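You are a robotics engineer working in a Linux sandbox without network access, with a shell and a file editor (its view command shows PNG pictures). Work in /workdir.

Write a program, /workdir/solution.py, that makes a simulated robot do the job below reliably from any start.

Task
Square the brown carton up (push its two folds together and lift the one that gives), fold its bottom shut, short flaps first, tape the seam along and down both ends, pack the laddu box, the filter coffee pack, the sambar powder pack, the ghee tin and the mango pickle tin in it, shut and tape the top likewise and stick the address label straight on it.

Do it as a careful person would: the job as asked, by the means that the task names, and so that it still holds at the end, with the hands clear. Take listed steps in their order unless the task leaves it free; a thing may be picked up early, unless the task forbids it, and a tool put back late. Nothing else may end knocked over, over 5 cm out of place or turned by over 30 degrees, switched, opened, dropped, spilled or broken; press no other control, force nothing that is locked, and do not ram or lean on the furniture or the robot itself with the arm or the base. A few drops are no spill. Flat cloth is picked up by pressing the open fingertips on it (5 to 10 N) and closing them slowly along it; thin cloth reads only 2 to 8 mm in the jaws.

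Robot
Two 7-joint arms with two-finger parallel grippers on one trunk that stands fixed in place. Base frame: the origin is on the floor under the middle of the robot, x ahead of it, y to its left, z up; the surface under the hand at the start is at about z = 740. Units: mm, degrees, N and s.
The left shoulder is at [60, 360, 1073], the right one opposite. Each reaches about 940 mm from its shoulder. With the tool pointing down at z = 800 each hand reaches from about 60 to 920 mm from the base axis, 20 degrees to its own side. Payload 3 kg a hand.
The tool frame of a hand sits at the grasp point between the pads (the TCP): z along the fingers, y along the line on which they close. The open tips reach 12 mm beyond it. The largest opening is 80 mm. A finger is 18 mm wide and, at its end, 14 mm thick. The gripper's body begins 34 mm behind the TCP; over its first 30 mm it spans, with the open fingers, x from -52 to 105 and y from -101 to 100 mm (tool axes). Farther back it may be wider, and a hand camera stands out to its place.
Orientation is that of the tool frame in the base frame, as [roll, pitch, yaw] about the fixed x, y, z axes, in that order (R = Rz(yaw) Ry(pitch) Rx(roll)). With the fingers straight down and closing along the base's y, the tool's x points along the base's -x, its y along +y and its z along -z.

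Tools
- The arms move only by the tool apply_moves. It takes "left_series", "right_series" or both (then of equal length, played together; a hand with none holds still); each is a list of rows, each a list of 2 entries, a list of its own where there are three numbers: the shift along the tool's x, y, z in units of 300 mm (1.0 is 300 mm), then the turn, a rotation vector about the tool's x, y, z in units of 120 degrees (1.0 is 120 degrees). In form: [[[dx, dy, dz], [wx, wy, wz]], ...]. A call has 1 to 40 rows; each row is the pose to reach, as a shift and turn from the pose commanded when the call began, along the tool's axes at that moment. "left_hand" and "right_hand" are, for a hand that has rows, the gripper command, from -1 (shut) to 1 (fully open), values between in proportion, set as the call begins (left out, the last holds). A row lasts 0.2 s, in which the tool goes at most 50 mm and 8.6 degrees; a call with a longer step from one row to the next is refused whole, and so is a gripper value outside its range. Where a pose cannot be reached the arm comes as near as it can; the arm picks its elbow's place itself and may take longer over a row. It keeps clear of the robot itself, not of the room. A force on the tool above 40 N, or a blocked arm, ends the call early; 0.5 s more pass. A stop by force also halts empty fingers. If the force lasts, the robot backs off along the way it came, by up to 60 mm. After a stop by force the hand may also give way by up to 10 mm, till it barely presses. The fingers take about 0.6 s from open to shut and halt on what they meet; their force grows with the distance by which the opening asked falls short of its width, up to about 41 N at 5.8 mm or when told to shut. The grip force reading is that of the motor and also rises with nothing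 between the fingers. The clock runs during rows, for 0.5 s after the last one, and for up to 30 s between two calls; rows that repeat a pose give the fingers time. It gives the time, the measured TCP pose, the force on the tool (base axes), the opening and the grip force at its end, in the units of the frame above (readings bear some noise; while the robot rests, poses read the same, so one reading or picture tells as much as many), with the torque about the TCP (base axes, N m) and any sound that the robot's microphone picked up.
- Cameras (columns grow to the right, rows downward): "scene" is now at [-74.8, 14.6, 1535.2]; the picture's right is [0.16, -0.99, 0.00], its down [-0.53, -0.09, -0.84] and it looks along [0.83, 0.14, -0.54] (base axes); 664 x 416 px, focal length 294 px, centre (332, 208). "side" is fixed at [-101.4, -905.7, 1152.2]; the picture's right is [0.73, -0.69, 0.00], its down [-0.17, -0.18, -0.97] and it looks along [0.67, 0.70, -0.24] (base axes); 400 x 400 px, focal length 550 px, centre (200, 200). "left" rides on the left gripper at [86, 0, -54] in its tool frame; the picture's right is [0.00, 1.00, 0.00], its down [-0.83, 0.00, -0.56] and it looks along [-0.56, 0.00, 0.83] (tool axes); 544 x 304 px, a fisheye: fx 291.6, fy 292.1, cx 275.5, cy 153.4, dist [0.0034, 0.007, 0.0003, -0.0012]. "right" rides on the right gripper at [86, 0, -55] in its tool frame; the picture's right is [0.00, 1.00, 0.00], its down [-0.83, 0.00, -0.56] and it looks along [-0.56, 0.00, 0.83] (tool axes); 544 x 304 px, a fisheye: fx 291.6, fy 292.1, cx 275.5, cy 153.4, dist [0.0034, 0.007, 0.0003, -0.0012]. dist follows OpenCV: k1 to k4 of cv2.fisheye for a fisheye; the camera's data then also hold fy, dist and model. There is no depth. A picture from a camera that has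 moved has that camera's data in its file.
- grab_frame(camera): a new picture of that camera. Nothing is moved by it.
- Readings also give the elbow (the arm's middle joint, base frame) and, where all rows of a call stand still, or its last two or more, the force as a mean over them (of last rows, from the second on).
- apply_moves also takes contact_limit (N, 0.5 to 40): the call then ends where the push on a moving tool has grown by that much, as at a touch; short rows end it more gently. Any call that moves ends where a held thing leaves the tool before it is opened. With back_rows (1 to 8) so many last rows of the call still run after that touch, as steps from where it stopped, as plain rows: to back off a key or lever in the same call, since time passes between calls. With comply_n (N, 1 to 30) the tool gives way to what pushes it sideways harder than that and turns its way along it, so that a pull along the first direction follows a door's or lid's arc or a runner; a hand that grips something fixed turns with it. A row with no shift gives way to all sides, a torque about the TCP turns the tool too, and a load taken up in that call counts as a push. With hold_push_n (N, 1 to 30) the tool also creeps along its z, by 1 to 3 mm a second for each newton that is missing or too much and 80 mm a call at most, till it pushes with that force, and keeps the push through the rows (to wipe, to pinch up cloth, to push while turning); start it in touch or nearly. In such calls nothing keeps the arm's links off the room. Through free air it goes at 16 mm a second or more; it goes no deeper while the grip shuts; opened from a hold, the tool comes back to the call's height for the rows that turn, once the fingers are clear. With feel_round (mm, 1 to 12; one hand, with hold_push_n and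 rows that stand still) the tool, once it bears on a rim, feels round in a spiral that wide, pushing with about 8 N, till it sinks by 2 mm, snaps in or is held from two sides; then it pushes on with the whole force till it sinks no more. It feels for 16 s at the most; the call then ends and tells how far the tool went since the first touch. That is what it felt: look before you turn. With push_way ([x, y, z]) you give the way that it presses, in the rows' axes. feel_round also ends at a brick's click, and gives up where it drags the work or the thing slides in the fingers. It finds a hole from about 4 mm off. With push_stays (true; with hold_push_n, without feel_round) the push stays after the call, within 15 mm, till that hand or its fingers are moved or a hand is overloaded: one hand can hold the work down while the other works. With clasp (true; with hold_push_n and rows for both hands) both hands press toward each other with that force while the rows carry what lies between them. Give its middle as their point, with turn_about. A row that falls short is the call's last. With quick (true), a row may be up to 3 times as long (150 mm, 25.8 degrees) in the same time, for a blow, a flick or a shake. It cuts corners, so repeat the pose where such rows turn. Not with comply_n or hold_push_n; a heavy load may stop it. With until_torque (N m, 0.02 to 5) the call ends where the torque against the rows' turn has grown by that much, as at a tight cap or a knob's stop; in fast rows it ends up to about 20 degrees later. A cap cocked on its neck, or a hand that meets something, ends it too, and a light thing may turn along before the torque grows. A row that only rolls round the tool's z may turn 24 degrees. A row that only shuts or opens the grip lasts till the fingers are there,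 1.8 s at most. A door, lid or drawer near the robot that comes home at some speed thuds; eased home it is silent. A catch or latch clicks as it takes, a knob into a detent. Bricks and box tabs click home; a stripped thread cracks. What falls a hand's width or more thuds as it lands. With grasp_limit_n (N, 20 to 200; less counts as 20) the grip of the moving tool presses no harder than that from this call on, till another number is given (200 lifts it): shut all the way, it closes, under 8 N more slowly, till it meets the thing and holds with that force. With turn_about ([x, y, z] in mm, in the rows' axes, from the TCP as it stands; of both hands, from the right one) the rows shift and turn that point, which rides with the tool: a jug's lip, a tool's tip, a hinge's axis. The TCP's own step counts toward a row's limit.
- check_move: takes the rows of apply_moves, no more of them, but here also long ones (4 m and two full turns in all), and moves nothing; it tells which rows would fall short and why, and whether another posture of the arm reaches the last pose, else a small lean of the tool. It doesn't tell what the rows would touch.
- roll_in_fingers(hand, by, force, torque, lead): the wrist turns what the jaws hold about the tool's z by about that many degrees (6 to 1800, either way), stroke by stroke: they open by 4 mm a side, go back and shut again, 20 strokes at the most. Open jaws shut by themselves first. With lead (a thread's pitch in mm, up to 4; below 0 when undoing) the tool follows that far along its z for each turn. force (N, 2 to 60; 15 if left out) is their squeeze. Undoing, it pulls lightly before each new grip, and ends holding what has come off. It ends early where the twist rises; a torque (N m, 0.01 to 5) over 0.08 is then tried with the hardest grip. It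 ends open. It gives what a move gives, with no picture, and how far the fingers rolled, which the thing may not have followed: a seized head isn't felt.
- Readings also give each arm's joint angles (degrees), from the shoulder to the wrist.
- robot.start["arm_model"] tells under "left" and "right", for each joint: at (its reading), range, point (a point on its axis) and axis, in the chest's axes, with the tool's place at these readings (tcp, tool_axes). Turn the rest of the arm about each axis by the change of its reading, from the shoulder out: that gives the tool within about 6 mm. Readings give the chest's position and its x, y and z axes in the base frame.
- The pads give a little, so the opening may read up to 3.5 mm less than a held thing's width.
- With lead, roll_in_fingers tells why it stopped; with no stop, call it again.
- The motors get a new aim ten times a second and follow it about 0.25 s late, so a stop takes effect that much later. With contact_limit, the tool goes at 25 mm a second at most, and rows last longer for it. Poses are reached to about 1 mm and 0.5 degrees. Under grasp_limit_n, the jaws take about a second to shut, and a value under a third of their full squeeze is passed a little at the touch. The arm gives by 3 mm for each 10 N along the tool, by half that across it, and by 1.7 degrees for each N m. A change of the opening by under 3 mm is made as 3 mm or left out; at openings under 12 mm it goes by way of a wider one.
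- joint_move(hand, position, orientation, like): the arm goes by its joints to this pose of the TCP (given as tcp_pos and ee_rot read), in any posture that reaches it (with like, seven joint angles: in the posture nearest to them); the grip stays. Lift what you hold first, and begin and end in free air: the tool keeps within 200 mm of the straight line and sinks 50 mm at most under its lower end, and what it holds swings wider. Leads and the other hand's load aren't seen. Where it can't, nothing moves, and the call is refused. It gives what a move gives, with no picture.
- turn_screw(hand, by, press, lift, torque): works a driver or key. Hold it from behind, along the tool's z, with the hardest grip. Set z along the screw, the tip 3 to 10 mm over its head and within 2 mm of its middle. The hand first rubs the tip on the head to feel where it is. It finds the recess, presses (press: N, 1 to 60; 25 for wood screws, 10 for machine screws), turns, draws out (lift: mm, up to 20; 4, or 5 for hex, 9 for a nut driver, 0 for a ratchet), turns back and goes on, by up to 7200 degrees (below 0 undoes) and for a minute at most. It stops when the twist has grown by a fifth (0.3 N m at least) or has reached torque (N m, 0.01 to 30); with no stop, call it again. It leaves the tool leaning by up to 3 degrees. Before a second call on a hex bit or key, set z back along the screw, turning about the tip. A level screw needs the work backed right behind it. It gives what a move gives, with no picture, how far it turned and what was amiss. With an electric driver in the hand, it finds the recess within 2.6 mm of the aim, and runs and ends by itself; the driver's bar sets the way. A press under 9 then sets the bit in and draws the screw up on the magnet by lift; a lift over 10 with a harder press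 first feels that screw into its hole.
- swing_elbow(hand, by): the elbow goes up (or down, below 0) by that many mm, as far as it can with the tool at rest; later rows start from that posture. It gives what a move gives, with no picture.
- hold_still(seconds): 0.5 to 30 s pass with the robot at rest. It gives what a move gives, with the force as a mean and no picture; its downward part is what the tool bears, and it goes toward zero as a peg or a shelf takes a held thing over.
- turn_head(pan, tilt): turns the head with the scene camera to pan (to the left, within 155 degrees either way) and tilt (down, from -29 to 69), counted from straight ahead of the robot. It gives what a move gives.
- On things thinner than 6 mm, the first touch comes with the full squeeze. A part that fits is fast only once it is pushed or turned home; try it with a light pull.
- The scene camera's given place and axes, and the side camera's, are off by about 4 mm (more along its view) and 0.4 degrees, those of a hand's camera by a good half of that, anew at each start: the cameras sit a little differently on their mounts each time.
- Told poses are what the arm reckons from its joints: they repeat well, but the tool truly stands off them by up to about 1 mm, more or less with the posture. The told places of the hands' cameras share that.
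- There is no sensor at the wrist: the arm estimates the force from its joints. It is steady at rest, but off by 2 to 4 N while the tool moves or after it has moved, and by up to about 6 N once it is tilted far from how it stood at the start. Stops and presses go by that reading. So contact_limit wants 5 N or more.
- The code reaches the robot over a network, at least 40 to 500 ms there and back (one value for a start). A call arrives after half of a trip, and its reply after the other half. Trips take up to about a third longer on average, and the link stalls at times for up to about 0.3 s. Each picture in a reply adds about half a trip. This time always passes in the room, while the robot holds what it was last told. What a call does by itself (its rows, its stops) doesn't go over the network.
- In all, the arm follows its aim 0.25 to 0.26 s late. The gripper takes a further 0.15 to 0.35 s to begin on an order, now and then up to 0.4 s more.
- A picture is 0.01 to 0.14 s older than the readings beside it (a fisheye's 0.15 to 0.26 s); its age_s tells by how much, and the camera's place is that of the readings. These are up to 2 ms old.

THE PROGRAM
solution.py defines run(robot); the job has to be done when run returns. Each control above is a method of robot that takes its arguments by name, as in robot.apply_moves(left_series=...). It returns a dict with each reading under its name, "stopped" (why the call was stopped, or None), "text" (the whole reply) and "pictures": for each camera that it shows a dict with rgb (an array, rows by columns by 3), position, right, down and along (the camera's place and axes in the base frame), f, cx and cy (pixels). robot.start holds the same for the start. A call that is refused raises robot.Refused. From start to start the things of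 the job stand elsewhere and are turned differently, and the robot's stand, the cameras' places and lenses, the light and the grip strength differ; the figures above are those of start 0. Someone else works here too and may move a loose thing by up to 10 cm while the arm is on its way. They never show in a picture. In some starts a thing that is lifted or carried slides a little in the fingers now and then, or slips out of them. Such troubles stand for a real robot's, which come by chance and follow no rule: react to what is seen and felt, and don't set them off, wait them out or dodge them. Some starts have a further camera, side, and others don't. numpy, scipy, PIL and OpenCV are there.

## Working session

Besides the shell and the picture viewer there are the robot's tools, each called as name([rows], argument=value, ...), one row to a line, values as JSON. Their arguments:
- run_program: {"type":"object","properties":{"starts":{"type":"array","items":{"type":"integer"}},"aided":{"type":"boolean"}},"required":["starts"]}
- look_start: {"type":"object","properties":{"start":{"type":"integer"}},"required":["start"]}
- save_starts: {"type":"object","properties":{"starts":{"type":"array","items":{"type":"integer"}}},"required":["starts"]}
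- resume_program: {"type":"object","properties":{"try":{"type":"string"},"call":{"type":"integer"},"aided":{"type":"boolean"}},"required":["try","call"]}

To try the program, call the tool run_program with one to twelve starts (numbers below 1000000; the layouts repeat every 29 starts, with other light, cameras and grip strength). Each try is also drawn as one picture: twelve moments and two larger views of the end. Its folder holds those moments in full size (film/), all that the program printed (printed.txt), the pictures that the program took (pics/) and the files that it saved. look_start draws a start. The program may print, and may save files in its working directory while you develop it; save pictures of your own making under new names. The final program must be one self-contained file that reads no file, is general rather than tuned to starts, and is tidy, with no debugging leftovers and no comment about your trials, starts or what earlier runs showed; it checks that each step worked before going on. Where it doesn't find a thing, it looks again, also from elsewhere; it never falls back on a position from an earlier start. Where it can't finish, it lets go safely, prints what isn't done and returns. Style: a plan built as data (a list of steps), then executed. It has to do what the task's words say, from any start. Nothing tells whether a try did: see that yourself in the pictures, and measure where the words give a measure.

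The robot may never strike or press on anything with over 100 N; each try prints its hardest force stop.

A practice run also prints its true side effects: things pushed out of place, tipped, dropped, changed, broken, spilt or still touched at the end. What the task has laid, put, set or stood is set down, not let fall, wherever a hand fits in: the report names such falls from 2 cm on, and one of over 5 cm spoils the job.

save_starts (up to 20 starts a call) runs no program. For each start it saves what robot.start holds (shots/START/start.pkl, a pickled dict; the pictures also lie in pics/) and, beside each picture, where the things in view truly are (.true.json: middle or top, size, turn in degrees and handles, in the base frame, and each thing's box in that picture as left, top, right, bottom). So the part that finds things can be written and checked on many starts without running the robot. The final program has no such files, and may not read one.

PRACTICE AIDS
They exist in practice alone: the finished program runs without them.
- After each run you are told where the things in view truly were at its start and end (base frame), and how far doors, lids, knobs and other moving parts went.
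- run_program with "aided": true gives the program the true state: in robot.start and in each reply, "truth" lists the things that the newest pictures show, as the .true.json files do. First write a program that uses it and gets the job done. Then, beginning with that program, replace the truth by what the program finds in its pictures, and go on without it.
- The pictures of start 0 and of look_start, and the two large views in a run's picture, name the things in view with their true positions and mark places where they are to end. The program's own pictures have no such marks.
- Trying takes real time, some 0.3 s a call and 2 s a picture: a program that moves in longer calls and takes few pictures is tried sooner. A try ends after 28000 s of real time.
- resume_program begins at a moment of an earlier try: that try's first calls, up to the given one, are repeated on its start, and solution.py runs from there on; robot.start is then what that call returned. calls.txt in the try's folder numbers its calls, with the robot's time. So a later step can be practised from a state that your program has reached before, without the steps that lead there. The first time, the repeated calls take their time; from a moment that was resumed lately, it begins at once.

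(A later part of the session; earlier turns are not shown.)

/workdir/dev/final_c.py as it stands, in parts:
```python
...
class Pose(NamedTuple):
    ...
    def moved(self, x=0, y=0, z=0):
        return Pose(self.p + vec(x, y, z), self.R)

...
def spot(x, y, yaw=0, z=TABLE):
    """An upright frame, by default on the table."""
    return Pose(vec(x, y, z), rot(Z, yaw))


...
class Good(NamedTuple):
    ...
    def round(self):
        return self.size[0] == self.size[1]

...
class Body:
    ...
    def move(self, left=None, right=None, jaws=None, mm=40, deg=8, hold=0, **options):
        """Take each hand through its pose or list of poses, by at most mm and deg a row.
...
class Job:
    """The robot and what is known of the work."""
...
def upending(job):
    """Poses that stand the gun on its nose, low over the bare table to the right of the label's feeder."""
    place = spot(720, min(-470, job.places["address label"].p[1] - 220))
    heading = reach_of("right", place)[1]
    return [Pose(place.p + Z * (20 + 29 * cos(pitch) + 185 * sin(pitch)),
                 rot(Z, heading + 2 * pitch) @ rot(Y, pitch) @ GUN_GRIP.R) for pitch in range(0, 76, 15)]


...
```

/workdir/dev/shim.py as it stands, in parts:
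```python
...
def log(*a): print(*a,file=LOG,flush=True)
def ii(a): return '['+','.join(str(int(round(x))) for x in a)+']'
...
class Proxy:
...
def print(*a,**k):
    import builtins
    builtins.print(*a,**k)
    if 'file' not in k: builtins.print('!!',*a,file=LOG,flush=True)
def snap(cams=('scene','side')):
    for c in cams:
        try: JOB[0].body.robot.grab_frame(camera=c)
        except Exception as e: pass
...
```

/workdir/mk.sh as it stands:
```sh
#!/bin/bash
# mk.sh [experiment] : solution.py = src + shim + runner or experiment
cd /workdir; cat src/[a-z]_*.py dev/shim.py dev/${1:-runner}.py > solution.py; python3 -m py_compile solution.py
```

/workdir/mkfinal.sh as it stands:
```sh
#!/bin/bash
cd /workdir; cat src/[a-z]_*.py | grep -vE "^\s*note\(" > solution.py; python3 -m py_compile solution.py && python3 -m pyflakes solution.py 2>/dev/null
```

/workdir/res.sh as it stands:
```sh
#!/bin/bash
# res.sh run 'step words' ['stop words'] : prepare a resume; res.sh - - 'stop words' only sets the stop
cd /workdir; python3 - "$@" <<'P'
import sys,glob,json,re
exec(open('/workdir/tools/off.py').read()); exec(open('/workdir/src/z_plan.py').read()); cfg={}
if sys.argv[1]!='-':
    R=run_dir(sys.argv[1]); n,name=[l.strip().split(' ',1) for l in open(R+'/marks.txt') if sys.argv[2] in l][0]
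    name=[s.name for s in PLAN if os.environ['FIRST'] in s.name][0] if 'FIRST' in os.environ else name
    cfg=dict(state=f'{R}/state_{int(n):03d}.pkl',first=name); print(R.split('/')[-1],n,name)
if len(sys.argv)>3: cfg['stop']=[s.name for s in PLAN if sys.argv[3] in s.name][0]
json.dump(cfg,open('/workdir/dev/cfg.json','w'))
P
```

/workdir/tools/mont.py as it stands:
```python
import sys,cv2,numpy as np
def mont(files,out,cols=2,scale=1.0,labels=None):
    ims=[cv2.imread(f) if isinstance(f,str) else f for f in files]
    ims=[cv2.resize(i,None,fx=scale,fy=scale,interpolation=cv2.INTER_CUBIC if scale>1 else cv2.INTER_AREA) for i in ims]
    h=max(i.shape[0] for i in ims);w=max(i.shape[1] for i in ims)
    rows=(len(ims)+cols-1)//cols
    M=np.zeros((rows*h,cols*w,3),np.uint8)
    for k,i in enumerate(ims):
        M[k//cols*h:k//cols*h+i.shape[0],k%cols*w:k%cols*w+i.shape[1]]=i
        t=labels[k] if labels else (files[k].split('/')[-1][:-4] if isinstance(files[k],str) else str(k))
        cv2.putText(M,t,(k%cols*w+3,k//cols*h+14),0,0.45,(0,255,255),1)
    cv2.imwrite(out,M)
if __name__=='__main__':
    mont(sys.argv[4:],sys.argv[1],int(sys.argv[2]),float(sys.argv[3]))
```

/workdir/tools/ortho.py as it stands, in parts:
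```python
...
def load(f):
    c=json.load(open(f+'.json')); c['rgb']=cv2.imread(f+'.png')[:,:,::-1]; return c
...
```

View /workdir/v/t1.png

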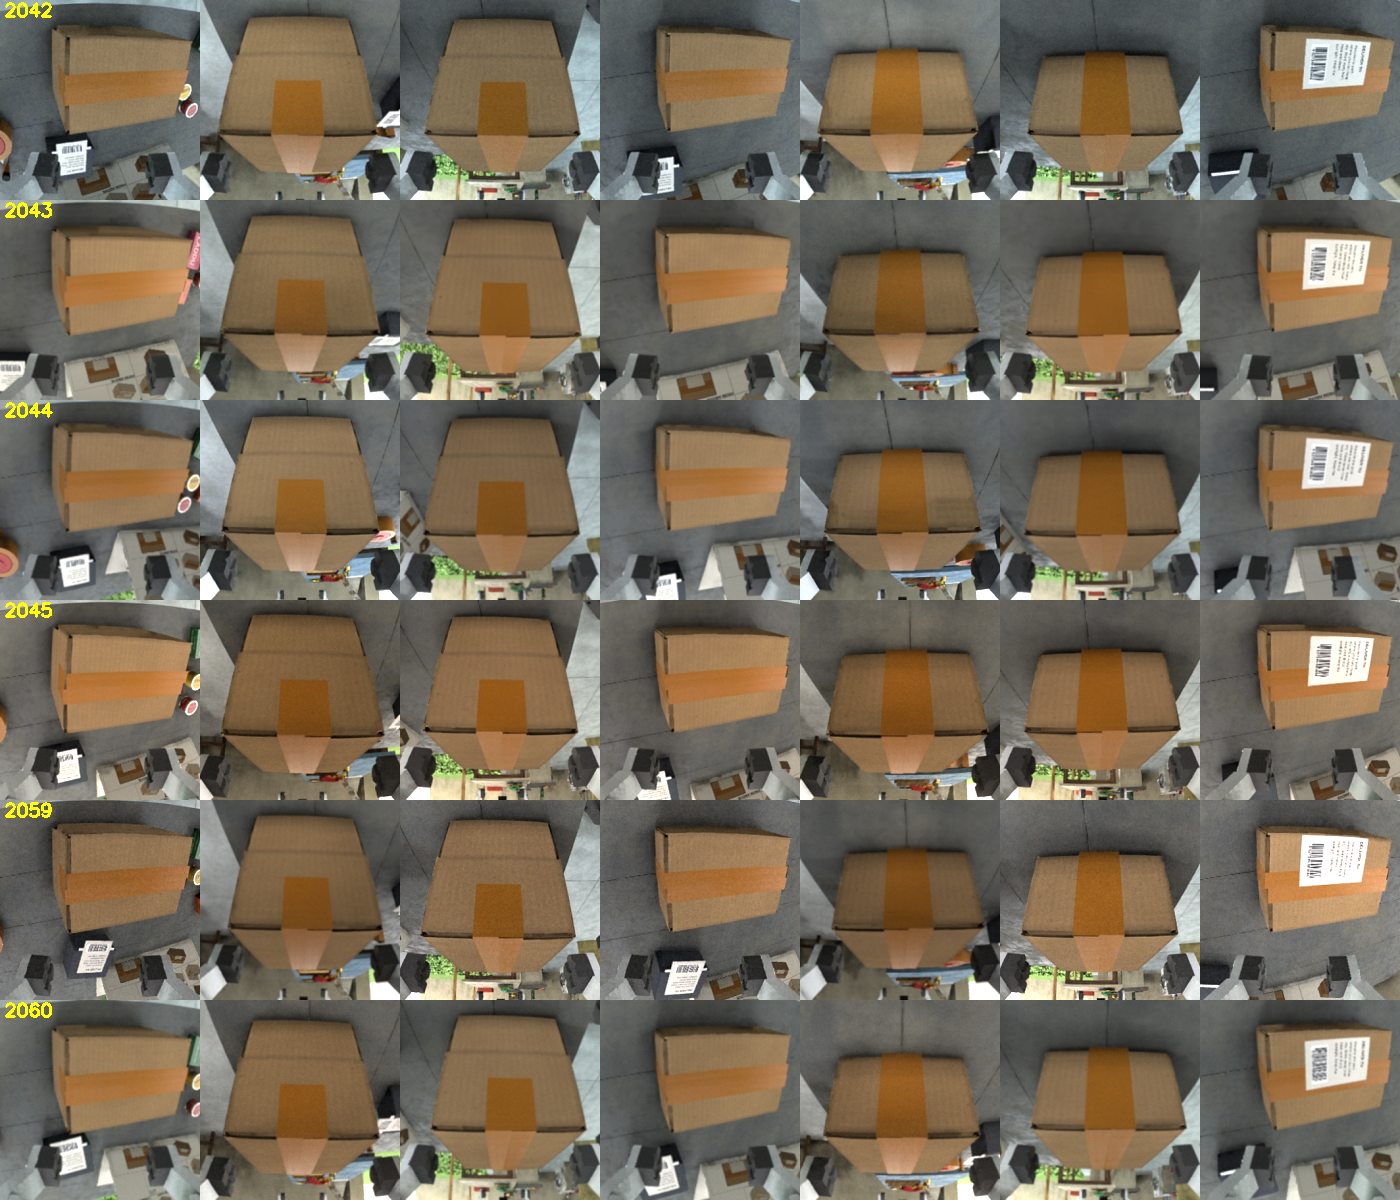

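View /workdir/v/t2.png

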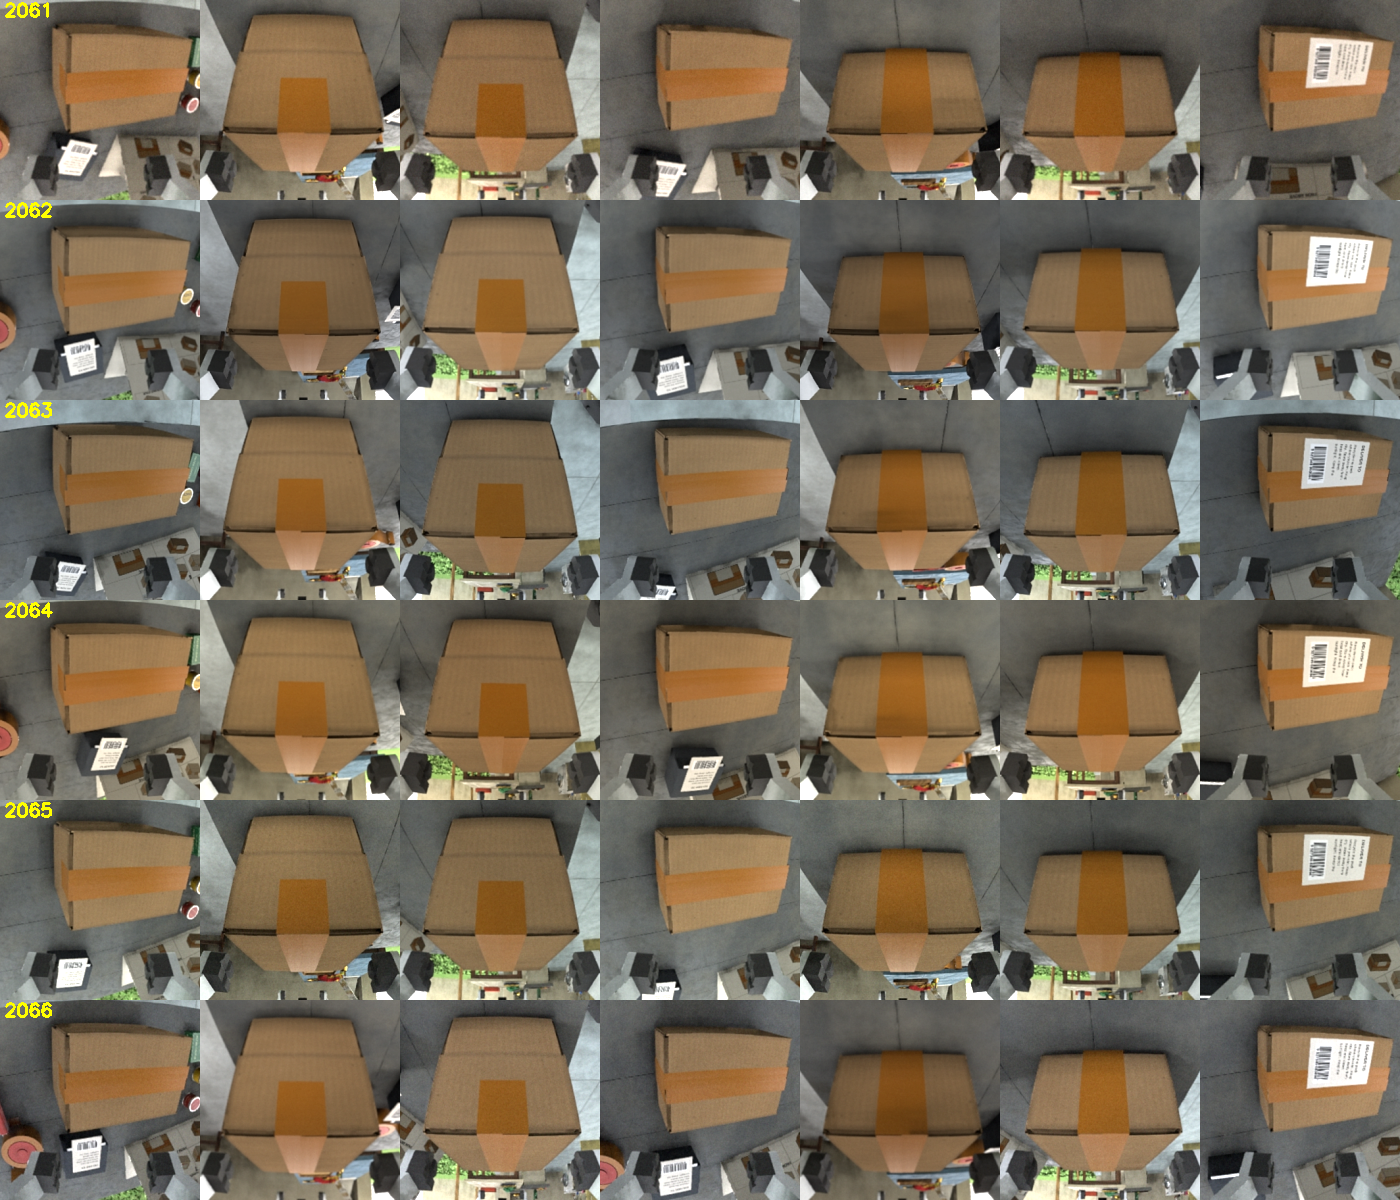

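```bash
cd /workdir && for s in 2061 2063; do R=runs/145_start$s; echo == $s; python3 - $R <<'P'
import sys,glob,json,numpy as np
R=sys.argv[1]
calls=[l.split() for l in open(R+'/calls.txt')]
pics=[f for f in sorted(glob.glob(R+'/pics/*.json')) if not f.split('/')[-1].startswith('000')]
g=[c for c in calls if c[-1]=='grab_frame']
print(len(g),len(pics))
for c,f in zip(g,pics):
    d=json.load(open(f))
    if int(c[0])>len(calls)*0.55 and 'right' in f: print(c[0],c[1],f[-14:-5],np.round(d['position']).astype(int),np.round(d['along'],1),end=' | ')
print()
P
done; cat src/i_goods.py | sed -n 1,232p
```

```text
== 2061
98 98
261 529.4 304_right [ 546 -251 1148] [ 0.5 -0.  -0.9] | 278 559.8 322_right [ 544 -251 1149] [ 0.5 -0.  -0.9] | 291 586.4 336_right [ 545 -344 1131] [ 0.5  0.3 -0.8] | 299 602.5 345_right [ 551 -286 1132] [ 0.5  0.3 -0.8] | 302 604.7 348_right [ 555 -288 1132] [ 0.5  0.3 -0.8] | 329 679.3 377_right [ 554 -198 1108] [ 0.5 -0.  -0.9] | 331 680.2 379_right [ 559 -196 1108] [ 0.5 -0.  -0.9] | 333 683.5 381_right [ 643 -490 1034] [ 0.5 -0.  -0.9] | 338 692.2 386_right [ 658 -505  794] [ 0.8 -0.1 -0.6] | 345 705.3 393_right [ 659 -504  908] [ 0.8 -0.1 -0.6] | 354 720.1 403_right [ 561 -286 1092] [ 0.5  0.3 -0.8] | 358 731.3 407_right [ 559 -196 1108] [ 0.5  0.  -0.9] | 360 733.8 409_right [ 640 -494 1036] [ 0.5 -0.  -0.9] | 365 742.6 414_right [ 658 -508  795] [ 0.8 -0.1 -0.6] | 369 754.1 419_right [ 644 -283 1072] [ 0.6 -0.1 -0.8] | 373 763.6 423_right [ 650 -203 1128] [ 0.6 -0.1 -0.8] | 387 815.7 438_right [ 672   68 1160] [ 0.6 -0.1 -0.8] | 397 838.6 449_right [ 562 -286 1092] [ 0.5  0.3 -0.8] | 400 841.9 452_right [ 654 -418  905] [ 0.1  0.9 -0.5] | 404 848.3 456_right [ 559 -291 1092] [ 0.5  0.3 -0.8] | 410 864.8 462_right [ 576  -83 1091] [ 0.5  0.3 -0.8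] | 413 870.2 465_right [ 746 -286  986] [ 0.7  0.  -0.7] | 421 889.6 474_right [ 844 -156 1081] [ 0.1 -0.7 -0.7] | 434 928.1 488_right [ 577  -87 1093] [ 0.5  0.3 -0.8] | 437 930.0 491_right [ 574  -89 1092] [ 0.5  0.3 -0.8] | 447 960.3 501_right [ 574  -91 1092] [ 0.5  0.3 -0.8] | 
== 2063
143 143
343 814.1 395_right [ 556 -285 1131] [ 0.5  0.3 -0.8] | 370 898.8 423_right [ 556 -194 1108] [ 0.5 -0.  -0.9] | 372 900.6 425_right [ 559 -196 1108] [ 0.5 -0.  -0.9] | 374 905.0 428_right [ 702 -635 1035] [ 0.5  0.1 -0.9] | 379 916.5 433_right [ 727 -644  794] [ 0.8  0.2 -0.6] | 387 934.2 441_right [ 672 -576  906] [ 0.8  0.  -0.6] | 396 952.5 450_right [ 558 -288 1092] [ 0.5  0.3 -0.8] | 400 964.7 455_right [ 558 -200 1108] [ 0.5 -0.  -0.9] | 402 968.9 457_right [ 702 -637 1035] [ 0.5  0.1 -0.9] | 407 979.8 462_right [ 728 -644  794] [ 0.8  0.2 -0.6] | 421 1010.1 477_right [ 514 -339 1204] [ 0.6  0.  -0.8] | 424 1019.8 480_right [ 559 -288 1092] [ 0.5  0.3 -0.8] | 427 1027.2 483_right [ 612 -536 1034] [ 0.5  0.  -0.9] | 443 1075.8 500_right [ 514 -340 1205] [ 0.6  0.  -0.8] | 446 1083.8 503_right [ 558 -290 1092] [ 0.5  0.3 -0.8] | 450 1096.8 507_right [ 558 -200 1108] [ 0.5 -0.  -0.9] | 452 1101.6 509_right [ 703 -634 1035] [ 0.5  0.1 -0.9] | 457 1113.0 514_right [ 737 -642  794] [ 0.8  0.2 -0.6] | 472 1147.3 530_right [ 514 -340 1204] [ 0.6  0.  -0.8] | 475 1156.5 533_right [ 558 -287 1093] [ 0.5  0.3 -0.8] | 478 1164.1 536_right [ 778 -403 1035] [ 0.2 -0.4 -0.9] | 488 1195.3 547_right [ 513 -339 1205] [ 0.6  0.  -0.8] | 491 1204.8 550_right [ 558 -290 1092] [ 0.5  0.3 -0.8] | 494 1212.2 553_right [ 735 -402 1035] [ 0.3 -0.4 -0.9] | 504 1243.1 564_right [ 514 -340 1204] [ 0.6 -0.  -0.8] | 507 1251.5 567_right [ 558 -291 1091] [ 0.5  0.3 -0.8] | 510 1258.3 570_right [ 647 -392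 1034] [ 0.3 -0.4 -0.9] | 526 1314.4 587_right [ 514 -340 1204] [ 0.6 -0.  -0.8] | 529 1321.5 590_right [ 559 -290 1092] [ 0.5  0.3 -0.8] | 533 1334.6 594_right [ 558 -200 1108] [ 0.5  0.  -0.9] | 535 1338.4 596_right [ 702 -580 1035] [ 0.5 -0.1 -0.9] | 540 1349.8 601_right [ 742 -601  794] [ 0.8 -0.2 -0.6] | 544 1363.6 605_right [ 645 -286 1071] [ 0.6 -0.1 -0.8] | 548 1374.9 610_right [ 648 -205 1128] [ 0.6 -0.1 -0.8] | 562 1432.0 624_right [ 660   67 1161] [ 0.6 -0.1 -0.8] | 572 1460.1 635_right [ 557 -288 1092] [ 0.5  0.3 -0.8] | 575 1465.0 638_right [ 663 -418  906] [ 0.   0.9 -0.5] | 579 1473.1 642_right [ 558 -290 1092] [ 0.5  0.3 -0.8] | 585 1492.0 648_right [ 568  -78 1092] [ 0.5  0.3 -0.8] | 588 1499.2 651_right [ 792 -315  986] [ 0.7  0.  -0.7] | 596 1523.3 659_right [ 905 -185 1081] [ 0.2 -0.7 -0.7] | 609 1567.1 673_right [ 569  -81 1092] [ 0.5  0.3 -0.8] | 612 1570.4 676_right [ 569  -80 1092] [ 0.5  0.3 -0.8] | 622 1606.6 686_right [ 569  -81 1092] [ 0.5  0.3 -0.8] | 

# --------------------------------------------------------------------- goods

OVER_PARKING = Pose(vec(650, 230, 1080), rot(Y, -20) @ CAMERA_FAR)
BITE = 3
STRETCH = 14  # how far beyond its easy reach an arm still gets
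LANES = ((FLAT_SPOT, 48, 225), (FLAT_SPOT, 140, 200), (WORK_SPOT, 70, 245))  # frame, half width, extent to the left


class Way(NamedTuple):
    """A way to take a thing: the hand, its lean, and its pose in the base frame."""
    hand: str
    lean: float
    pose: Pose


def grip_on(good, lean):
    """The hand's pose in the frame of a thing that it holds by its top."""
    return Pose(vec(0, 0, good.size[2] - BITE), rot(Y, -lean) @ CAMERA_FAR)


def grip_at(good, frame, hand, lean):
    """The hand's pose on a thing, turned as far as its shape or the wrist's range asks."""
    heading = reach_of(hand, frame)[1]
    turn = 5 if good.round else max(-16, wrap(frame.yaw - heading - 55, 180) + 55)
    return spot(*frame.p[:2], heading + turn) @ grip_on(good, lean)


def way_to_take(good, frame):
    """The first way that reaches the thing: with the left hand and the lean for packing it, if that will do."""
    ways = [Way(hand, lean, grip_at(good, frame, hand, lean)) for hand in HANDS for lean in range(good.lean, 46, 5)]
    return min(ways, key=lambda way: overreach(way.hand, way.pose))


def is_in_reach(good, frame):
    return not overreach("left", grip_at(good, frame, "left", good.lean))


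def is_handy(good, frame):
    """Whether the thing stands clear of the work, where the left hand can take it to pack it."""
    outline = frame.at(good.shape.parts()[0][1])
    in_the_way = any(abs(x) < half_width and y < extent
                     for lane, half_width, extent in LANES for x, y, _ in lane.local(outline))
    return not in_the_way and WORK_SPOT.local(frame.p)[1] > 270 and is_in_reach(good, frame)


def way_out(job, pose):
    """The shift to the left that takes a hand's pose clear of the carton's spread flaps."""
    floor = job.places["carton"]
    for distance in range(0, 250, 10):
        x, y, _ = np.abs(floor.local(pose.at(HAND_OUTLINE)) + distance * Y).T
        if job.shapes["carton"] is not UPRIGHT_SPREAD or not np.any((x < 85) & (y < 165) | (x < 132) & (y < 118)):
            break
    return distance * floor.R[:, 1]


def sight_good(job, good):
    """Look at a thing from close above with the hand that can take it."""
    body = job.body
    hand = way_to_take(good, job.places[good.name]).hand
    if hand == "right":
        body.move(left=Pose(ASIDE.p, body.aim["left"].R))
    turn_camera_far(body, hand)

    def hover(frame):
        pose = grip_at(good, frame, hand, way_to_take(good, frame).lean)
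        return pose.moved(*way_out(job, pose)).moved(z=120)

    body.move(**{hand: aloft(hand, hover(job.places[good.name]))}, jaws=80)
    return sight(job, good.name, good.shape, lambda frame: {hand: hover(frame)}).frame


def drag_from_carton(job, good, shift):
    """Reach under the flap with the hand's narrow side, and drag a thing out by its far edge, so that it cannot tip."""
    body, away = job.body, unit(shift)
    edge = job.places[good.name].at(good.size[2] * Z) - (good.size[1] / 2 - 2) * away
    turn = leaning_out("left", Pose(edge, job.places["carton"].R @ rot(X, -20) @ rot(Z, -90) @ DOWN)).R
    pressing = touching(turn, 0, edge, Z)
    outside = pressing.moved(*shift).moved(z=20)
    body.move(left=[aloft("left", outside), outside], jaws=14)
    body.move(left=pressing.moved(z=20), mm=12)
    body.drag("left", pressing, shift + 25 * away)
    job.places[good.name] = job.places[good.name].moved(*shift + 20 * away)


def get_at(job, good):
    """Sight a thing, and drag it while the open hand cannot get round it."""
    body = job.body
    for _ in range(4):
        frame = sight_good(job, good)
        hand, _, pose = way_to_take(good, frame)
        top, shift = frame.at(good.size[2] * Z), way_out(job, pose)
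        if shift.any():
            drag_from_carton(job, good, shift)
        elif overreach(hand, pose) > STRETCH:
            drag_by_top(body, hand, top, (overreach(hand, pose) + 25) * unit((SHOULDER[hand] - top) * (1, 1, 0)))
        elif good.name in job.missed:
            job.missed.remove(good.name)
            pressing = touching(pose.R, 0, top, Z)
            shifts = [distance * pose.R[:, 1] for distance in (28, -28, 0)]
            body.move(**{hand: pressing.moved(z=20)}, jaws=14)
            body.drag(hand, pressing, *[shift + way_out(job, pose.moved(*shift)) for shift in shifts])
        else:
            return
    raise Trouble(f"the hand cannot get at the {good.name}")


def take(job, good):
    """Grip the thing that has just been sighted; tells the way."""
    body, frame = job.body, job.places[good.name]
    hand, _, pose = way = way_to_take(good, frame)
    job.missed.add(good.name)
    body.move(**{hand: [pose.moved(z=60), pose.moved(z=25)]}, jaws=good.size[1] + 22)
    if body.move(**{hand: pose}, mm=10, contact_limit=8):
        raise Trouble(f"the fingers do not get round the {good.name}")
    body.grip(hand, 0, hold=6, grasp_limit_n=20)
    if not -5 < body.width(hand) - good.size[1] < 2:
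        raise Trouble(f"the {good.name} is not square in the jaws")
    gripped = fit([body.picture(hand)], good.shape, frame, 60, 0.5)
    note('gripped', frame.local(gripped.frame.p), round(gripped.match, 2), round(gripped.seen, 2))
    if gripped.match < 0.5 or np.linalg.norm(gripped.frame.p - frame.p) > 11:
        raise Trouble(f"the {good.name} is not gripped by its middle")
    job.missed.remove(good.name)
    job.dropped.pop(good.name, None)
    job.holding[hand] = Held(good.name, body.width(hand), pose)
    return way


def set_down(job, hand, pose):
    """Lower the held thing to a pose, or until it touches, let go and rise."""
    body = job.body
    body.move(**{hand: [aloft(hand, pose), drawn_in(hand, pose.moved(z=130)), pose.moved(z=50)]}, mm=25)
    body.move(**{hand: pose}, mm=6, contact_limit=6)
    body.grip(hand, job.holding.pop(hand).width + 11)
    body.move(**{hand: [pose.moved(z=60), drawn_in(hand, pose.moved(z=130)), aloft(hand, pose)]}, mm=20)


def carry(job, hand, pose):
    origin = job.holding[hand].origin
    job.body.move(**{hand: [origin.moved(z=60), aloft(hand, origin)]}, mm=25)
    set_down(job, hand, pose)


def free_place(job, good):
    """The nearest bare patch of table on which the thing would be handy."""
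    body, frame = job.body, job.places[good.name]
    hand, lean, _ = way_to_take(good, frame)
    turn_camera_far(body, "left")
    body.move(left=[body.aim["left"].level(1000), OVER_PARKING], jaws=80)
    view = Overhead(body.picture("left"), vec(680, 230, TABLE), 280, 4.0)
    _, saturation, value = cv2.split(cv2.medianBlur(view.hsv, 3))
    bare = (view.seen & (saturation < 0.2) & (value > 0.45) & (value < 1.5)).astype(np.uint8)
    bare |= cv2.dilate(view.outline([frame.at(good.shape.parts()[0][1])]), np.ones((7, 7))) & view.seen
    for finger_room in (64, 52):
        footprint = np.ones((round((good.size[1] + finger_room) / view.step), round((good.size[0] + 28) / view.step)))
        points = view.points[cv2.erode(bare, footprint, borderValue=0) > 0]
        for point in sorted(points, key=lambda point: np.linalg.norm(point - frame.p)):
            place = spot(*point[:2], -12)
            if (540 < reach_of("left", place)[0] < 785 and is_handy(good, place.moved(y=-12))
                    and not overreach(hand, grip_at(good, place, hand, lean))):
                return place
    raise Trouble(f"there is no free place for the {good.name}")


def park(job, good):
    """Move a thing that is in the way, or too far off to be packed, to a handy place."""
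    place = free_place(job, good)
    get_at(job, good)
    hand, lean, _ = take(job, good)
    carry(job, hand, grip_at(good, place, hand, lean))
    job.places[good.name] = place
    if hand == "right":
        job.body.go_home("right")
    get_at(job, good)


def clear_work_area(job):
    awkward = [good for good in GOODS if not is_handy(good, job.places[good.name])]
    for good in sorted(awkward, key=lambda good: way_to_take(good, job.places[good.name]).hand == "left"):
        park(job, good)
    if awkward:
        job.body.move(left=job.body.aim["left"].level(1000))
        job.body.go_home()


def lies_packed(job, good, floor):
    """Whether the left camera sees the thing's top at its place in the carton."""
    length, width, height = good.size
    top = block(np.linspace(-0.3, 0.3, 9) * length, np.linspace(-0.3, 0.3, 9) * width, (height,)) + good.place
    colours, seen = job.body.picture("left").sample(floor.at(top)[None])
    share = good.colour._replace(saturation=0.3, white=0).share(cv2.cvtColor(colours, cv2.COLOR_RGB2HSV))
    return seen.any() and share[seen].mean() > 0.35


def fell_into_place(job, good):
    body = job.body
    floor = sight_carton(job, UPRIGHT_SPREAD).frame.moved(z=9)
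    body.move(right=HOME["right"].moved(y=-80))
    turn_camera_far(body, "left")
    body.move(left=aloft("left", packing(good._replace(slant=0), floor, good.lean)), jaws=80)
    return lies_packed(job, good, floor)


def packing(good, floor, lean):
    """The hand's pose that lets the thing go at its place in the carton."""
    low_edge = vec(0, np.sign(good.slant) * good.size[1] / 2, 0)
    turn = rot(X, -good.slant)
    return floor @ Pose(vec(*good.place) + good.lift * Z + low_edge - turn @ low_edge, turn) @ grip_on(good, lean)


def is_pushed_off(job, good):
    return overreach("left", packing(good, job.places["carton"].moved(z=9), good.lean)) > STRETCH


def pack(job, good):
    body = job.body
    if job.dropped.pop(good.name, None) and fell_into_place(job, good):
        return
    if is_pushed_off(job, good):
        draw_carton(job, WORK_SPOT.moved(y=5))
    get_at(job, good)
    if not is_in_reach(good, job.places[good.name]):
        park(job, good)
    hand, lean, _ = take(job, good)
    floor = sight_carton(job, UPRIGHT_SPREAD, ["right"]).frame.moved(z=9)
    body.move(right=HOME["right"].moved(y=-80))
    if is_pushed_off(job, good):
        raise Trouble("the carton has been pushed out of reach")
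    carry(job, hand, packing(good, floor, lean))
    body.grip(hand, 80)
    if not lies_packed(job, good, floor):
        raise Trouble(f"the {good.name} is not at its place in the carton")
```

```bash
cd /workdir && A=runs/145_start2061/pics; B=runs/145_start2063/pics; python3 tools/mont.py v/a.png 3 0.85 $A/381_right.png $A/386_right.png $A/393_right.png $B/428_right.png $B/433_right.png $B/441_right.png; sed -n 333,346p runs/145_start2061/calls.txt | tr '\n' ';'; echo; sed -n 374,388p runs/145_start2063/calls.txt | tr '\n' ';'
```

```text
333 683.5 s grab_frame;334 685.7 s apply_moves;335 687.6 s apply_moves;336 690.0 s apply_moves;337 692.1 s apply_moves;338 692.2 s grab_frame;339 693.5 s apply_moves;340 695.2 s apply_moves;341 696.6 s apply_moves;342 699.7 s apply_moves;343 701.6 s apply_moves;344 705.2 s apply_moves;345 705.3 s grab_frame;346 706.5 s apply_moves;
374 905.0 s grab_frame;375 907.9 s apply_moves;376 910.1 s apply_moves;377 913.6 s apply_moves;378 916.1 s apply_moves;379 916.5 s grab_frame;380 918.1 s apply_moves;381 919.7 s apply_moves;382 922.2 s apply_moves;383 924.0 s apply_moves;384 927.5 s apply_moves;385 929.9 s apply_moves;386 933.8 s apply_moves;387 934.2 s grab_frame;388 936.0 s apply_moves;
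```

View /workdir/v/a.png

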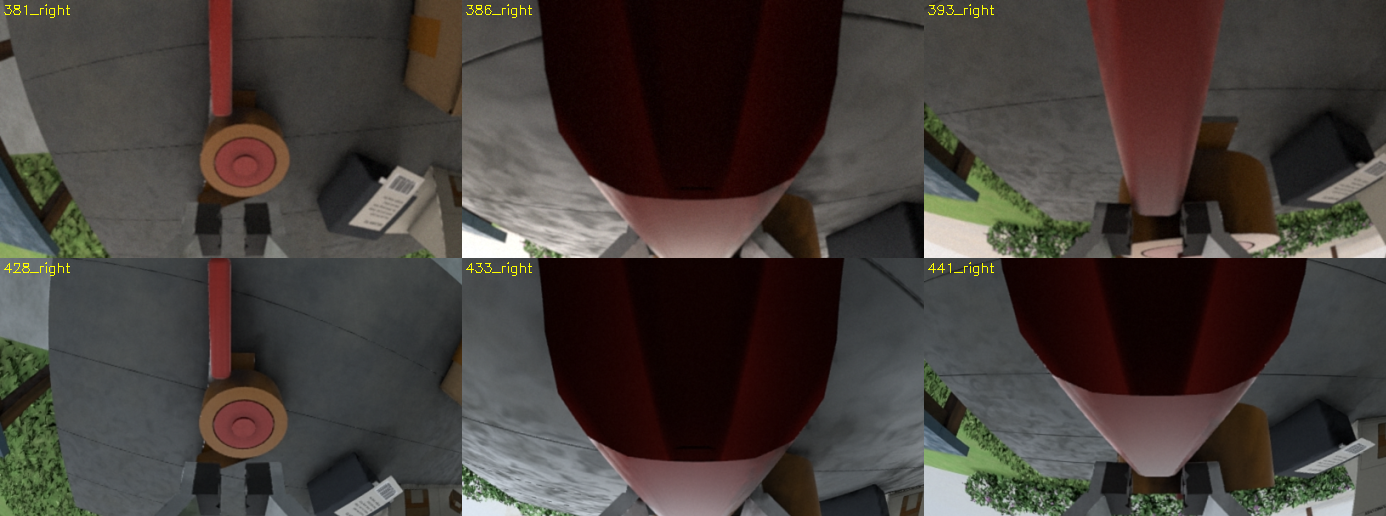

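```bash
cd /workdir && cat > dev/exp6.py <<'P'
def run(robot):
    job=Job(Proxy(robot)); JOB[0]=job; body=job.body
    job.places['address label']=spot(*CFG['label'])
    log({k:v for k,v in robot.start.items() if k.startswith('right')}); log([t for t in robot.start['truth'] if 'gun' in t['name']])
    log('start',ii(body.aim['right'].p),[ii(p.p) for p in upending(job)])
    try: body.move(right=upending(job))
    except Trouble as t: log(t)
    log(body.reply['text'][:1500]); log([t for t in body.reply['truth'] if 'gun' in t['name']])
    snap(('scene','side','right'))
P
echo '{"label":[901,-281],"q":1}' > dev/cfg.json; ./mk.sh exp6
```

```text
(no output)
```

resume_program(try="145_start2061", call=339, aided=true)

```text
start 2061: the program ran to its end; ended at 700 s after 4 calls; force stops 1, the hardest at 40 N; side effects: parcel back top is still touched; parcel front top is still touched; parcel gun is still touched; picture: runs/146_start2061/film.png
truly, at the start (base frame, mm): brown carton middle [678.0, -86.0, 742.0], turned -83.0 degrees; laddu box middle [645.0, 296.0, 757.0], turned 11.0 degrees; brown carton inside top [634.0, -91.0, 818.0], turned -83.0 degrees; filter coffee pack middle [660.0, 121.0, 758.0], turned -2.0 degrees; sambar powder pack middle [839.0, 240.0, 755.0], turned -23.0 degrees; ghee tin middle [753.0, 148.0, 760.0], turned -94.0 degrees; mango pickle tin middle [843.0, 135.0, 760.0], turned -89.0 degrees; address label middle [901.0, -281.0, 815.0], turned -118.0 degrees; brown carton back bottom flap middle [608.0, -245.0, 751.0], turned to 0.0 degrees (shut 90.0, open 0.0); brown carton back wall middle [696.0, -234.0, 751.0], turned to 178.0 degrees (shut 90.0, open 0.0); brown carton front bottom flap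 middle [590.0, -96.0, 742.0], turned to 0.0 degrees (shut 90.0, open 0.0); brown carton left bottom flap middle [590.0, -61.0, 748.0], turned to 0.0 degrees (shut 90.0, open 0.0); brown carton back top flap middle [784.0, -224.0, 751.0], turned to 0.0 degrees (shut 90.0, open 0.0); brown carton left wall middle [674.0, -51.0, 748.0], turned to 2.0 degrees (shut 90.0, open 0.0); brown carton front top flap middle [766.0, -75.0, 742.0], turned to 0.0 degrees (shut 90.0, open 0.0); brown carton left top flap middle [758.0, -41.0, 748.0], turned to 0.0 degrees (shut 90.0, open 0.0)
truly, at the end (base frame, mm): brown carton middle [755.0, -140.0, 792.0], turned -95.0 degrees; laddu box middle [683.0, -183.0, 765.0], turned -4.0 degrees; brown carton inside top [678.0, -134.0, 748.0], turned -95.0 degrees; filter coffee pack middle [690.0, -94.0, 765.0], turned -3.0 degrees; sambar powder pack middle [691.0, -96.0, 798.0], turned -4.0 degrees; ghee tin middle [650.0, -172.0, 802.0], turned -86.0 degrees; mango pickle tin middle [710.0, -178.0, 802.0], turned -83.0 degrees; address label middle [901.0, -281.0, 815.0], turned -118.0 degrees; brown carton left top flap middle [684.0, -61.0, 840.0], turned to 89.3 degrees (shut 90.0, open 0.0); brown carton front top flap middle [717.0, -137.0, 849.0], turned to 81.7 degrees (shut 90.0, open 0.0); red tape gun middle [721.0, -524.0, 907.0], turned 138.0 degrees; brown carton back top flap middle [639.0, -132.0, 848.0], turned to 83.2 degrees (shut 90.0, open 0.0); brown carton left wall middle [687.0, -23.0, 792.0], turned to 89.2 degrees (shut 90.0, open 0.0); brown carton back wall middle [601.0, -129.0, 792.0], turned to 90.8 degrees (shut 90.0, open 0.0); brown carton left bottom flap middle [684.0, -61.0, 745.0], turned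 to 89.7 degrees (shut 90.0, open 0.0); brown carton front bottom flap middle [717.0, -137.0, 742.0], turned to 90.0 degrees (shut 90.0, open 0.0)
truly, parts that move: brown carton back bottom flap turns from 90 (shut) to 0 (open) degrees: 0 at the start, 0 to 90.3 on the way, 90 at the end; brown carton back wall turns from 90 (shut) to 0 (open) degrees: 178 at the start, 45 to 178 on the way, 90.8 at the end; brown carton front bottom flap turns from 90 (shut) to 0 (open) degrees: 0 at the start, 0 to 90.3 on the way, 90 at the end; brown carton left bottom flap turns from 90 (shut) to 0 (open) degrees: 0 at the start, 0 to 140.1 on the way, 89.7 at the end; brown carton back top flap turns from 90 (shut) to 0 (open) degrees: 0 at the start, -101 to 90 on the way, 83.2 at the end; brown carton left wall turns from 90 (shut) to 0 (open) degrees: 2 at the start, 2 to 135 on the way, 89.2 at the end; brown carton front top flap turns from 90 (shut) to 0 (open) degrees: 0 at the start, -101.7 to 89.2 on the way, 81.7 at the end; brown carton left top flap turns from 90 (shut) to 0 (open) degrees: 0 at the start, -103.6 to 101.7 on the way, 89.3 at the end
```

```bash
cd /workdir && cut -c1-600 runs/146_start2061/log.txt | head -30
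```

```text
{'right_tcp_pos': [755.7, -512.3, 795.5], 'right_ee_rot': [-179.7, 18.4, 175.3], 'right_force': [0.0, -1.1, 1.8], 'right_moment': [0.06, -0.05, 0.06], 'right_grip_width': 22.4, 'right_gripper_force': 0.1, 'right_joint angles': [-15.9, 45.1, 3.6, 101.2, -0.2, 15.5, -8.9], 'right_elbow': [333.1, -431.9, 1237.7], "right joints allow a turn about the tool's z of": [160.0, -240.0]}
[{'name': 'red tape gun', 'centre': [788.0, -498.0, 769.0], 'size': [307.0, 125.0, 58.0], 'yaw': -5.0, 'tilt': 0, 'foot_top_z': [740.0, 798.0], 'handles': [[693.0, -508.0, 769.0]]}]
start [756,-512,796] ['[720,-501,789]', '[720,-501,836]', '[720,-501,878]', '[720,-501,911]', '[720,-501,935]', '[720,-501,946]']
#1 (lF[-1,0,9]) R[720,-501,945] F[3,0,-5] q[-6,23,-6,114,-107,26,-51] | C[755,-140,792]-5 btf=83 ftf=82 
clock: 699.4
left_tcp_pos: [682.0, -85.0, 864.4]
left_ee_rot: [179.3, 30.1, 84.7]
left_force: [-0.7, 0.1, 9.3]
left_moment: [0.19, 0.25, -0.04]
left_grip_width: 80.0
left_gripper_force: 0.1
left_joint angles: [11.3, 50.9, 26.6, 84.0, 12.2, 36.6, -77.6]
left_elbow: [339.0, 266.0, 1215.0]
right_tcp_pos: [720.5, -501.2, 944.8]
right_ee_rot: [179.8, -56.0, -42.1]
right_force: [3.2, 0.0, -5.2]
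right_moment: [0.1, -0.02, -0.01]
right_grip_width: 21.7
right_gripper_force: 44.4
right_joint angles: [-5.8, 22.9, -5.5, 114.3, -106.9, 25.5, -50.7]
right_elbow: [257.0, -387.9, 1332.0]
right joints allow a turn about the tool's z of: [170.0, -160.0]
chest position: [-0.3, -0.0, 1073.0]
chest axes: [[1.0, 0.0, 0.0002], [0.0, 1.0, 0.0], [-0.0002, 0.0, 1.0]]
head pan, tilt: [-1.1, 43.7]
stops so far: 1, the hardest at 40 N
[{'name': 'red tape gun', 'centre': [720.0, -525.0, 908.0], 'size': [307.0, 125.0, 58.0], 'yaw': 138.0, 'tilt': 71, 'foot_top_z': [753.0, 1063.0], 'handles': [[754.0, -532.0, 996.0]]}]
```

```bash
cd /workdir && cat > dev/exp7.py <<'P'
def run(robot):
    job=Job(Proxy(robot)); JOB[0]=job; body=job.body
    def show(r): log('     ',r['right_force'],r['right_moment'],r['right_grip_width'],r['right_gripper_force'],r['right_ee_rot'],[(t['centre'],t['yaw'],t['tilt']) for t in r['truth'] if 'gun' in t['name']],[l for l in r['text'].splitlines() if l.startswith(('heard','stops'))])
    show(robot.start); p=body.aim['right']
    for z in CFG['zs']:
        try: body.move(right=p.moved(z=z),mm=20)
        except Trouble as t: log(t)
        show(body.reply)
    snap(('scene','side','right'))
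P
echo '{"zs":[3,6,10,15,20,25,40],"q":1}' > dev/cfg.json; ./mk.sh exp7
```

```text
(no output)
```

resume_program(try="145_start2061", call=338, aided=true)

```text
start 2061: the program ran to its end; ended at 700 s after 10 calls; force stops 0; side effects: parcel back top is still touched; parcel front top is still touched; parcel gun is still touched; picture: runs/147_start2061/film.png
truly, at the start (base frame, mm): brown carton middle [678.0, -86.0, 742.0], turned -83.0 degrees; laddu box middle [645.0, 296.0, 757.0], turned 11.0 degrees; brown carton inside top [634.0, -91.0, 818.0], turned -83.0 degrees; filter coffee pack middle [660.0, 121.0, 758.0], turned -2.0 degrees; sambar powder pack middle [839.0, 240.0, 755.0], turned -23.0 degrees; ghee tin middle [753.0, 148.0, 760.0], turned -94.0 degrees; mango pickle tin middle [843.0, 135.0, 760.0], turned -89.0 degrees; address label middle [901.0, -281.0, 815.0], turned -118.0 degrees; brown carton back bottom flap middle [608.0, -245.0, 751.0], turned to 0.0 degrees (shut 90.0, open 0.0); brown carton back wall middle [696.0, -234.0, 751.0], turned to 178.0 degrees (shut 90.0, open 0.0); brown carton front bottom flap middle [590.0, -96.0, 742.0], turned to 0.0 degrees (shut 90.0, open 0.0); brown carton left bottom flap middle [590.0, -61.0, 748.0], turned to 0.0 degrees (shut 90.0, open 0.0); brown carton back top flap middle [784.0, -224.0, 751.0], turned to 0.0 degrees (shut 90.0, open 0.0); brown carton left wall middle [674.0, -51.0, 748.0], turned to 2.0 degrees (shut 90.0, open 0.0); brown carton front top flap middle [766.0, -75.0, 742.0], turned to 0.0 degrees (shut 90.0, open 0.0); brown carton left top flap middle [758.0, -41.0, 748.0], turned to 0.0 degrees (shut 90.0, open 0.0)
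truly, at the end (base frame, mm): brown carton middle [755.0, -140.0, 792.0], turned -95.0 degrees; laddu box middle [683.0, -183.0, 765.0], turned -4.0 degrees; brown carton inside top [678.0, -134.0, 748.0], turned -95.0 degrees; filter coffee pack middle [690.0, -94.0, 765.0], turned -3.0 degrees; sambar powder pack middle [691.0, -96.0, 798.0], turned -4.0 degrees; ghee tin middle [650.0, -172.0, 802.0], turned -86.0 degrees; mango pickle tin middle [710.0, -178.0, 802.0], turned -83.0 degrees; address label middle [901.0, -281.0, 815.0], turned -118.0 degrees; brown carton left top flap middle [684.0, -61.0, 839.0], turned to 89.7 degrees (shut 90.0, open 0.0); red tape gun middle [787.0, -499.0, 792.0], turned -5.0 degrees; brown carton front top flap middle [717.0, -137.0, 844.0], turned to 89.2 degrees (shut 90.0, open 0.0); brown carton back top flap middle [639.0, -132.0, 843.0], turned to 90.0 degrees (shut 90.0, open 0.0); brown carton left wall middle [687.0, -23.0, 792.0], turned to 89.2 degrees (shut 90.0, open 0.0); brown carton back wall middle [601.0, -129.0, 792.0], turned to 90.8 degrees (shut 90.0, open 0.0); brown carton left bottom flap middle [684.0, -61.0, 745.0], turned to 89.7 degrees (shut 90.0, open 0.0); brown carton front bottom flap middle [717.0, -137.0, 742.0], turned to 90.0 degrees (shut 90.0, open 0.0)
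truly, parts that move: brown carton back bottom flap turns from 90 (shut) to 0 (open) degrees: 0 at the start, 0 to 90.3 on the way, 90 at the end; brown carton back wall turns from 90 (shut) to 0 (open) degrees: 178 at the start, 45 to 178 on the way, 90.8 at the end; brown carton front bottom flap turns from 90 (shut) to 0 (open) degrees: 0 at the start, 0 to 90.3 on the way, 90 at the end; brown carton left bottom flap turns from 90 (shut) to 0 (open) degrees: 0 at the start, 0 to 140.1 on the way, 89.7 at the end; brown carton back top flap turns from 90 (shut) to 0 (open) degrees: 0 at the start, -101 to 90 on the way, 90 at the end; brown carton left wall turns from 90 (shut) to 0 (open) degrees: 2 at the start, 2 to 135 on the way, 89.2 at the end; brown carton front top flap turns from 90 (shut) to 0 (open) degrees: 0 at the start, -101.7 to 89.2 on the way, 89.2 at the end; brown carton left top flap turns from 90 (shut) to 0 (open) degrees: 0 at the start, -103.6 to 101.7 on the way, 89.7 at the end
```

```bash
cd /workdir && cut -c1-220 runs/147_start2061/log.txt | head -30
```

```text
      [-1.2, -0.1, 0.3] [-0.21, -0.14, 0.11] 22.0 45.6 [-179.9, 18.2, 175.2] [([787.0, -498.0, 769.0], -5.0, 0)] []
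#1 (lF[9,-1,18]) R[755,-512,770] F[0,-1,-5] q[-16,48,3,100,0,14,-9] | C[755,-140,792]-5  
      [-0.1, -0.7, -4.9] [-0.06, 0.17, -0.02] 22.0 44.7 [-179.7, 18.0, 175.2] [([786.0, -498.0, 769.0], -5.0, 0)] []
#2 (lF[9,-1,18]) R[755,-512,773] q[-16,48,3,100,0,15,-9] | C[755,-140,792]-5  red[786,-498,773]-5 
      [1.6, -0.9, -2.8] [0.02, 0.4, -0.01] 22.0 44.7 [-179.7, 17.9, 175.2] [([786.0, -498.0, 773.0], -5.0, 0)] []
#3 (lF[9,-1,18]) R[755,-512,780] q[-16,47,4,100,0,14,-9] | C[755,-140,792]-5  red[786,-498,779]-5 
      [1.8, 0.7, -2.7] [-0.15, 0.49, -0.1] 22.0 44.7 [-180.0, 18.5, 175.2] [([786.0, -498.0, 779.0], -5.0, 0)] []
#4 (lF[9,-2,18]) R[755,-513,785] q[-16,46,4,101,0,15,-9] | C[755,-140,792]-5  red[787,-498,769]-5 
      [0.4, 1.0, 2.1] [-0.44, -0.25, 0.05] 21.9 45.0 [-180.0, 18.5, 175.2] [([787.0, -498.0, 769.0], -5.0, 0)] []
#5 (lF[9,-1,18]) R[754,-512,786] e[-2,1,-4]/0 q[-16,46,4,101,0,15,-9] | C[755,-140,792]-5  
      [-0.2, 0.9, -2.3] [-0.22, 0.07, 0.04] 21.9 45.1 [-179.8, 18.2, 175.1] [([786.0, -498.0, 769.0], -5.0, 0)] []
#6 (lF[9,-1,18]) R[755,-513,793] F[-1,-1,-4] q[-16,45,4,101,0,15,-9] | C[755,-140,792]-5  red[787,-499,777]-5 
      [-0.7, -0.8, -3.9] [-0.18, 0.22, -0.07] 21.9 45.1 [-179.8, 18.6, 175.2] [([787.0, -499.0, 777.0], -5.0, 0)] []
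#7 (lF[9,-1,18]) R[754,-513,808] F[0,-1,-5] q[-16,43,4,102,0,16,-9] | C[755,-140,792]-5  red[786,-499,792]-5 
      [0.5, -1.1, -4.9] [0.18, 0.24, 0.08] 21.9 45.3 [-179.9, 18.4, 175.2] [([786.0, -499.0, 792.0], -5.0, 0)] []
```

```bash
cd /workdir && ./res.sh -; ./mkfinal.sh; python3 tools/lint.py; md5sum solution.py dev/final_c.py; grep -nE "open\(|truth|note\(|pickle\.|json|imwrite|TEST|trial|start [0-9]" solution.py; grep -n "print(" solution.py; awk 'length>120' solution.py | wc -l; head -30 solution.py
```

```text
unused def run
undefined []
f12bc92537ecd28c02cb6222e2408288  solution.py
f12bc92537ecd28c02cb6222e2408288  dev/final_c.py
1741:            print(f"Trouble in '{step.name}': {trouble}")
1748:                print(f"Trouble in letting go: {trouble}")
1758:            print("Not done: " + "; ".join(left.name for left in PLAN[index:]))
1760:    print("The carton is packed, taped and labelled.")
0
"""Square a flat carton up, tape its bottom, pack it, tape its top and label it.

Lengths are in mm, angles in degrees. PLAN, near the end, lists the steps.
"""
from contextlib import suppress
from typing import NamedTuple

import cv2
import numpy as np
from scipy.optimize import minimize
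from scipy.spatial.transform import Rotation

# ------------------------------------------------------------------ geometry

X, Y, Z = np.eye(3)
HANDS = ("left", "right")
TABLE = 740.0


class Trouble(Exception):
    """A step did not do what it should."""


class Lost(Trouble):
    """A thing is not where it was last seen."""

    def __init__(self, name, shape):
        super().__init__(f"the {name} is not to be seen at its place")
        self.sought = {name: [shape]}
```

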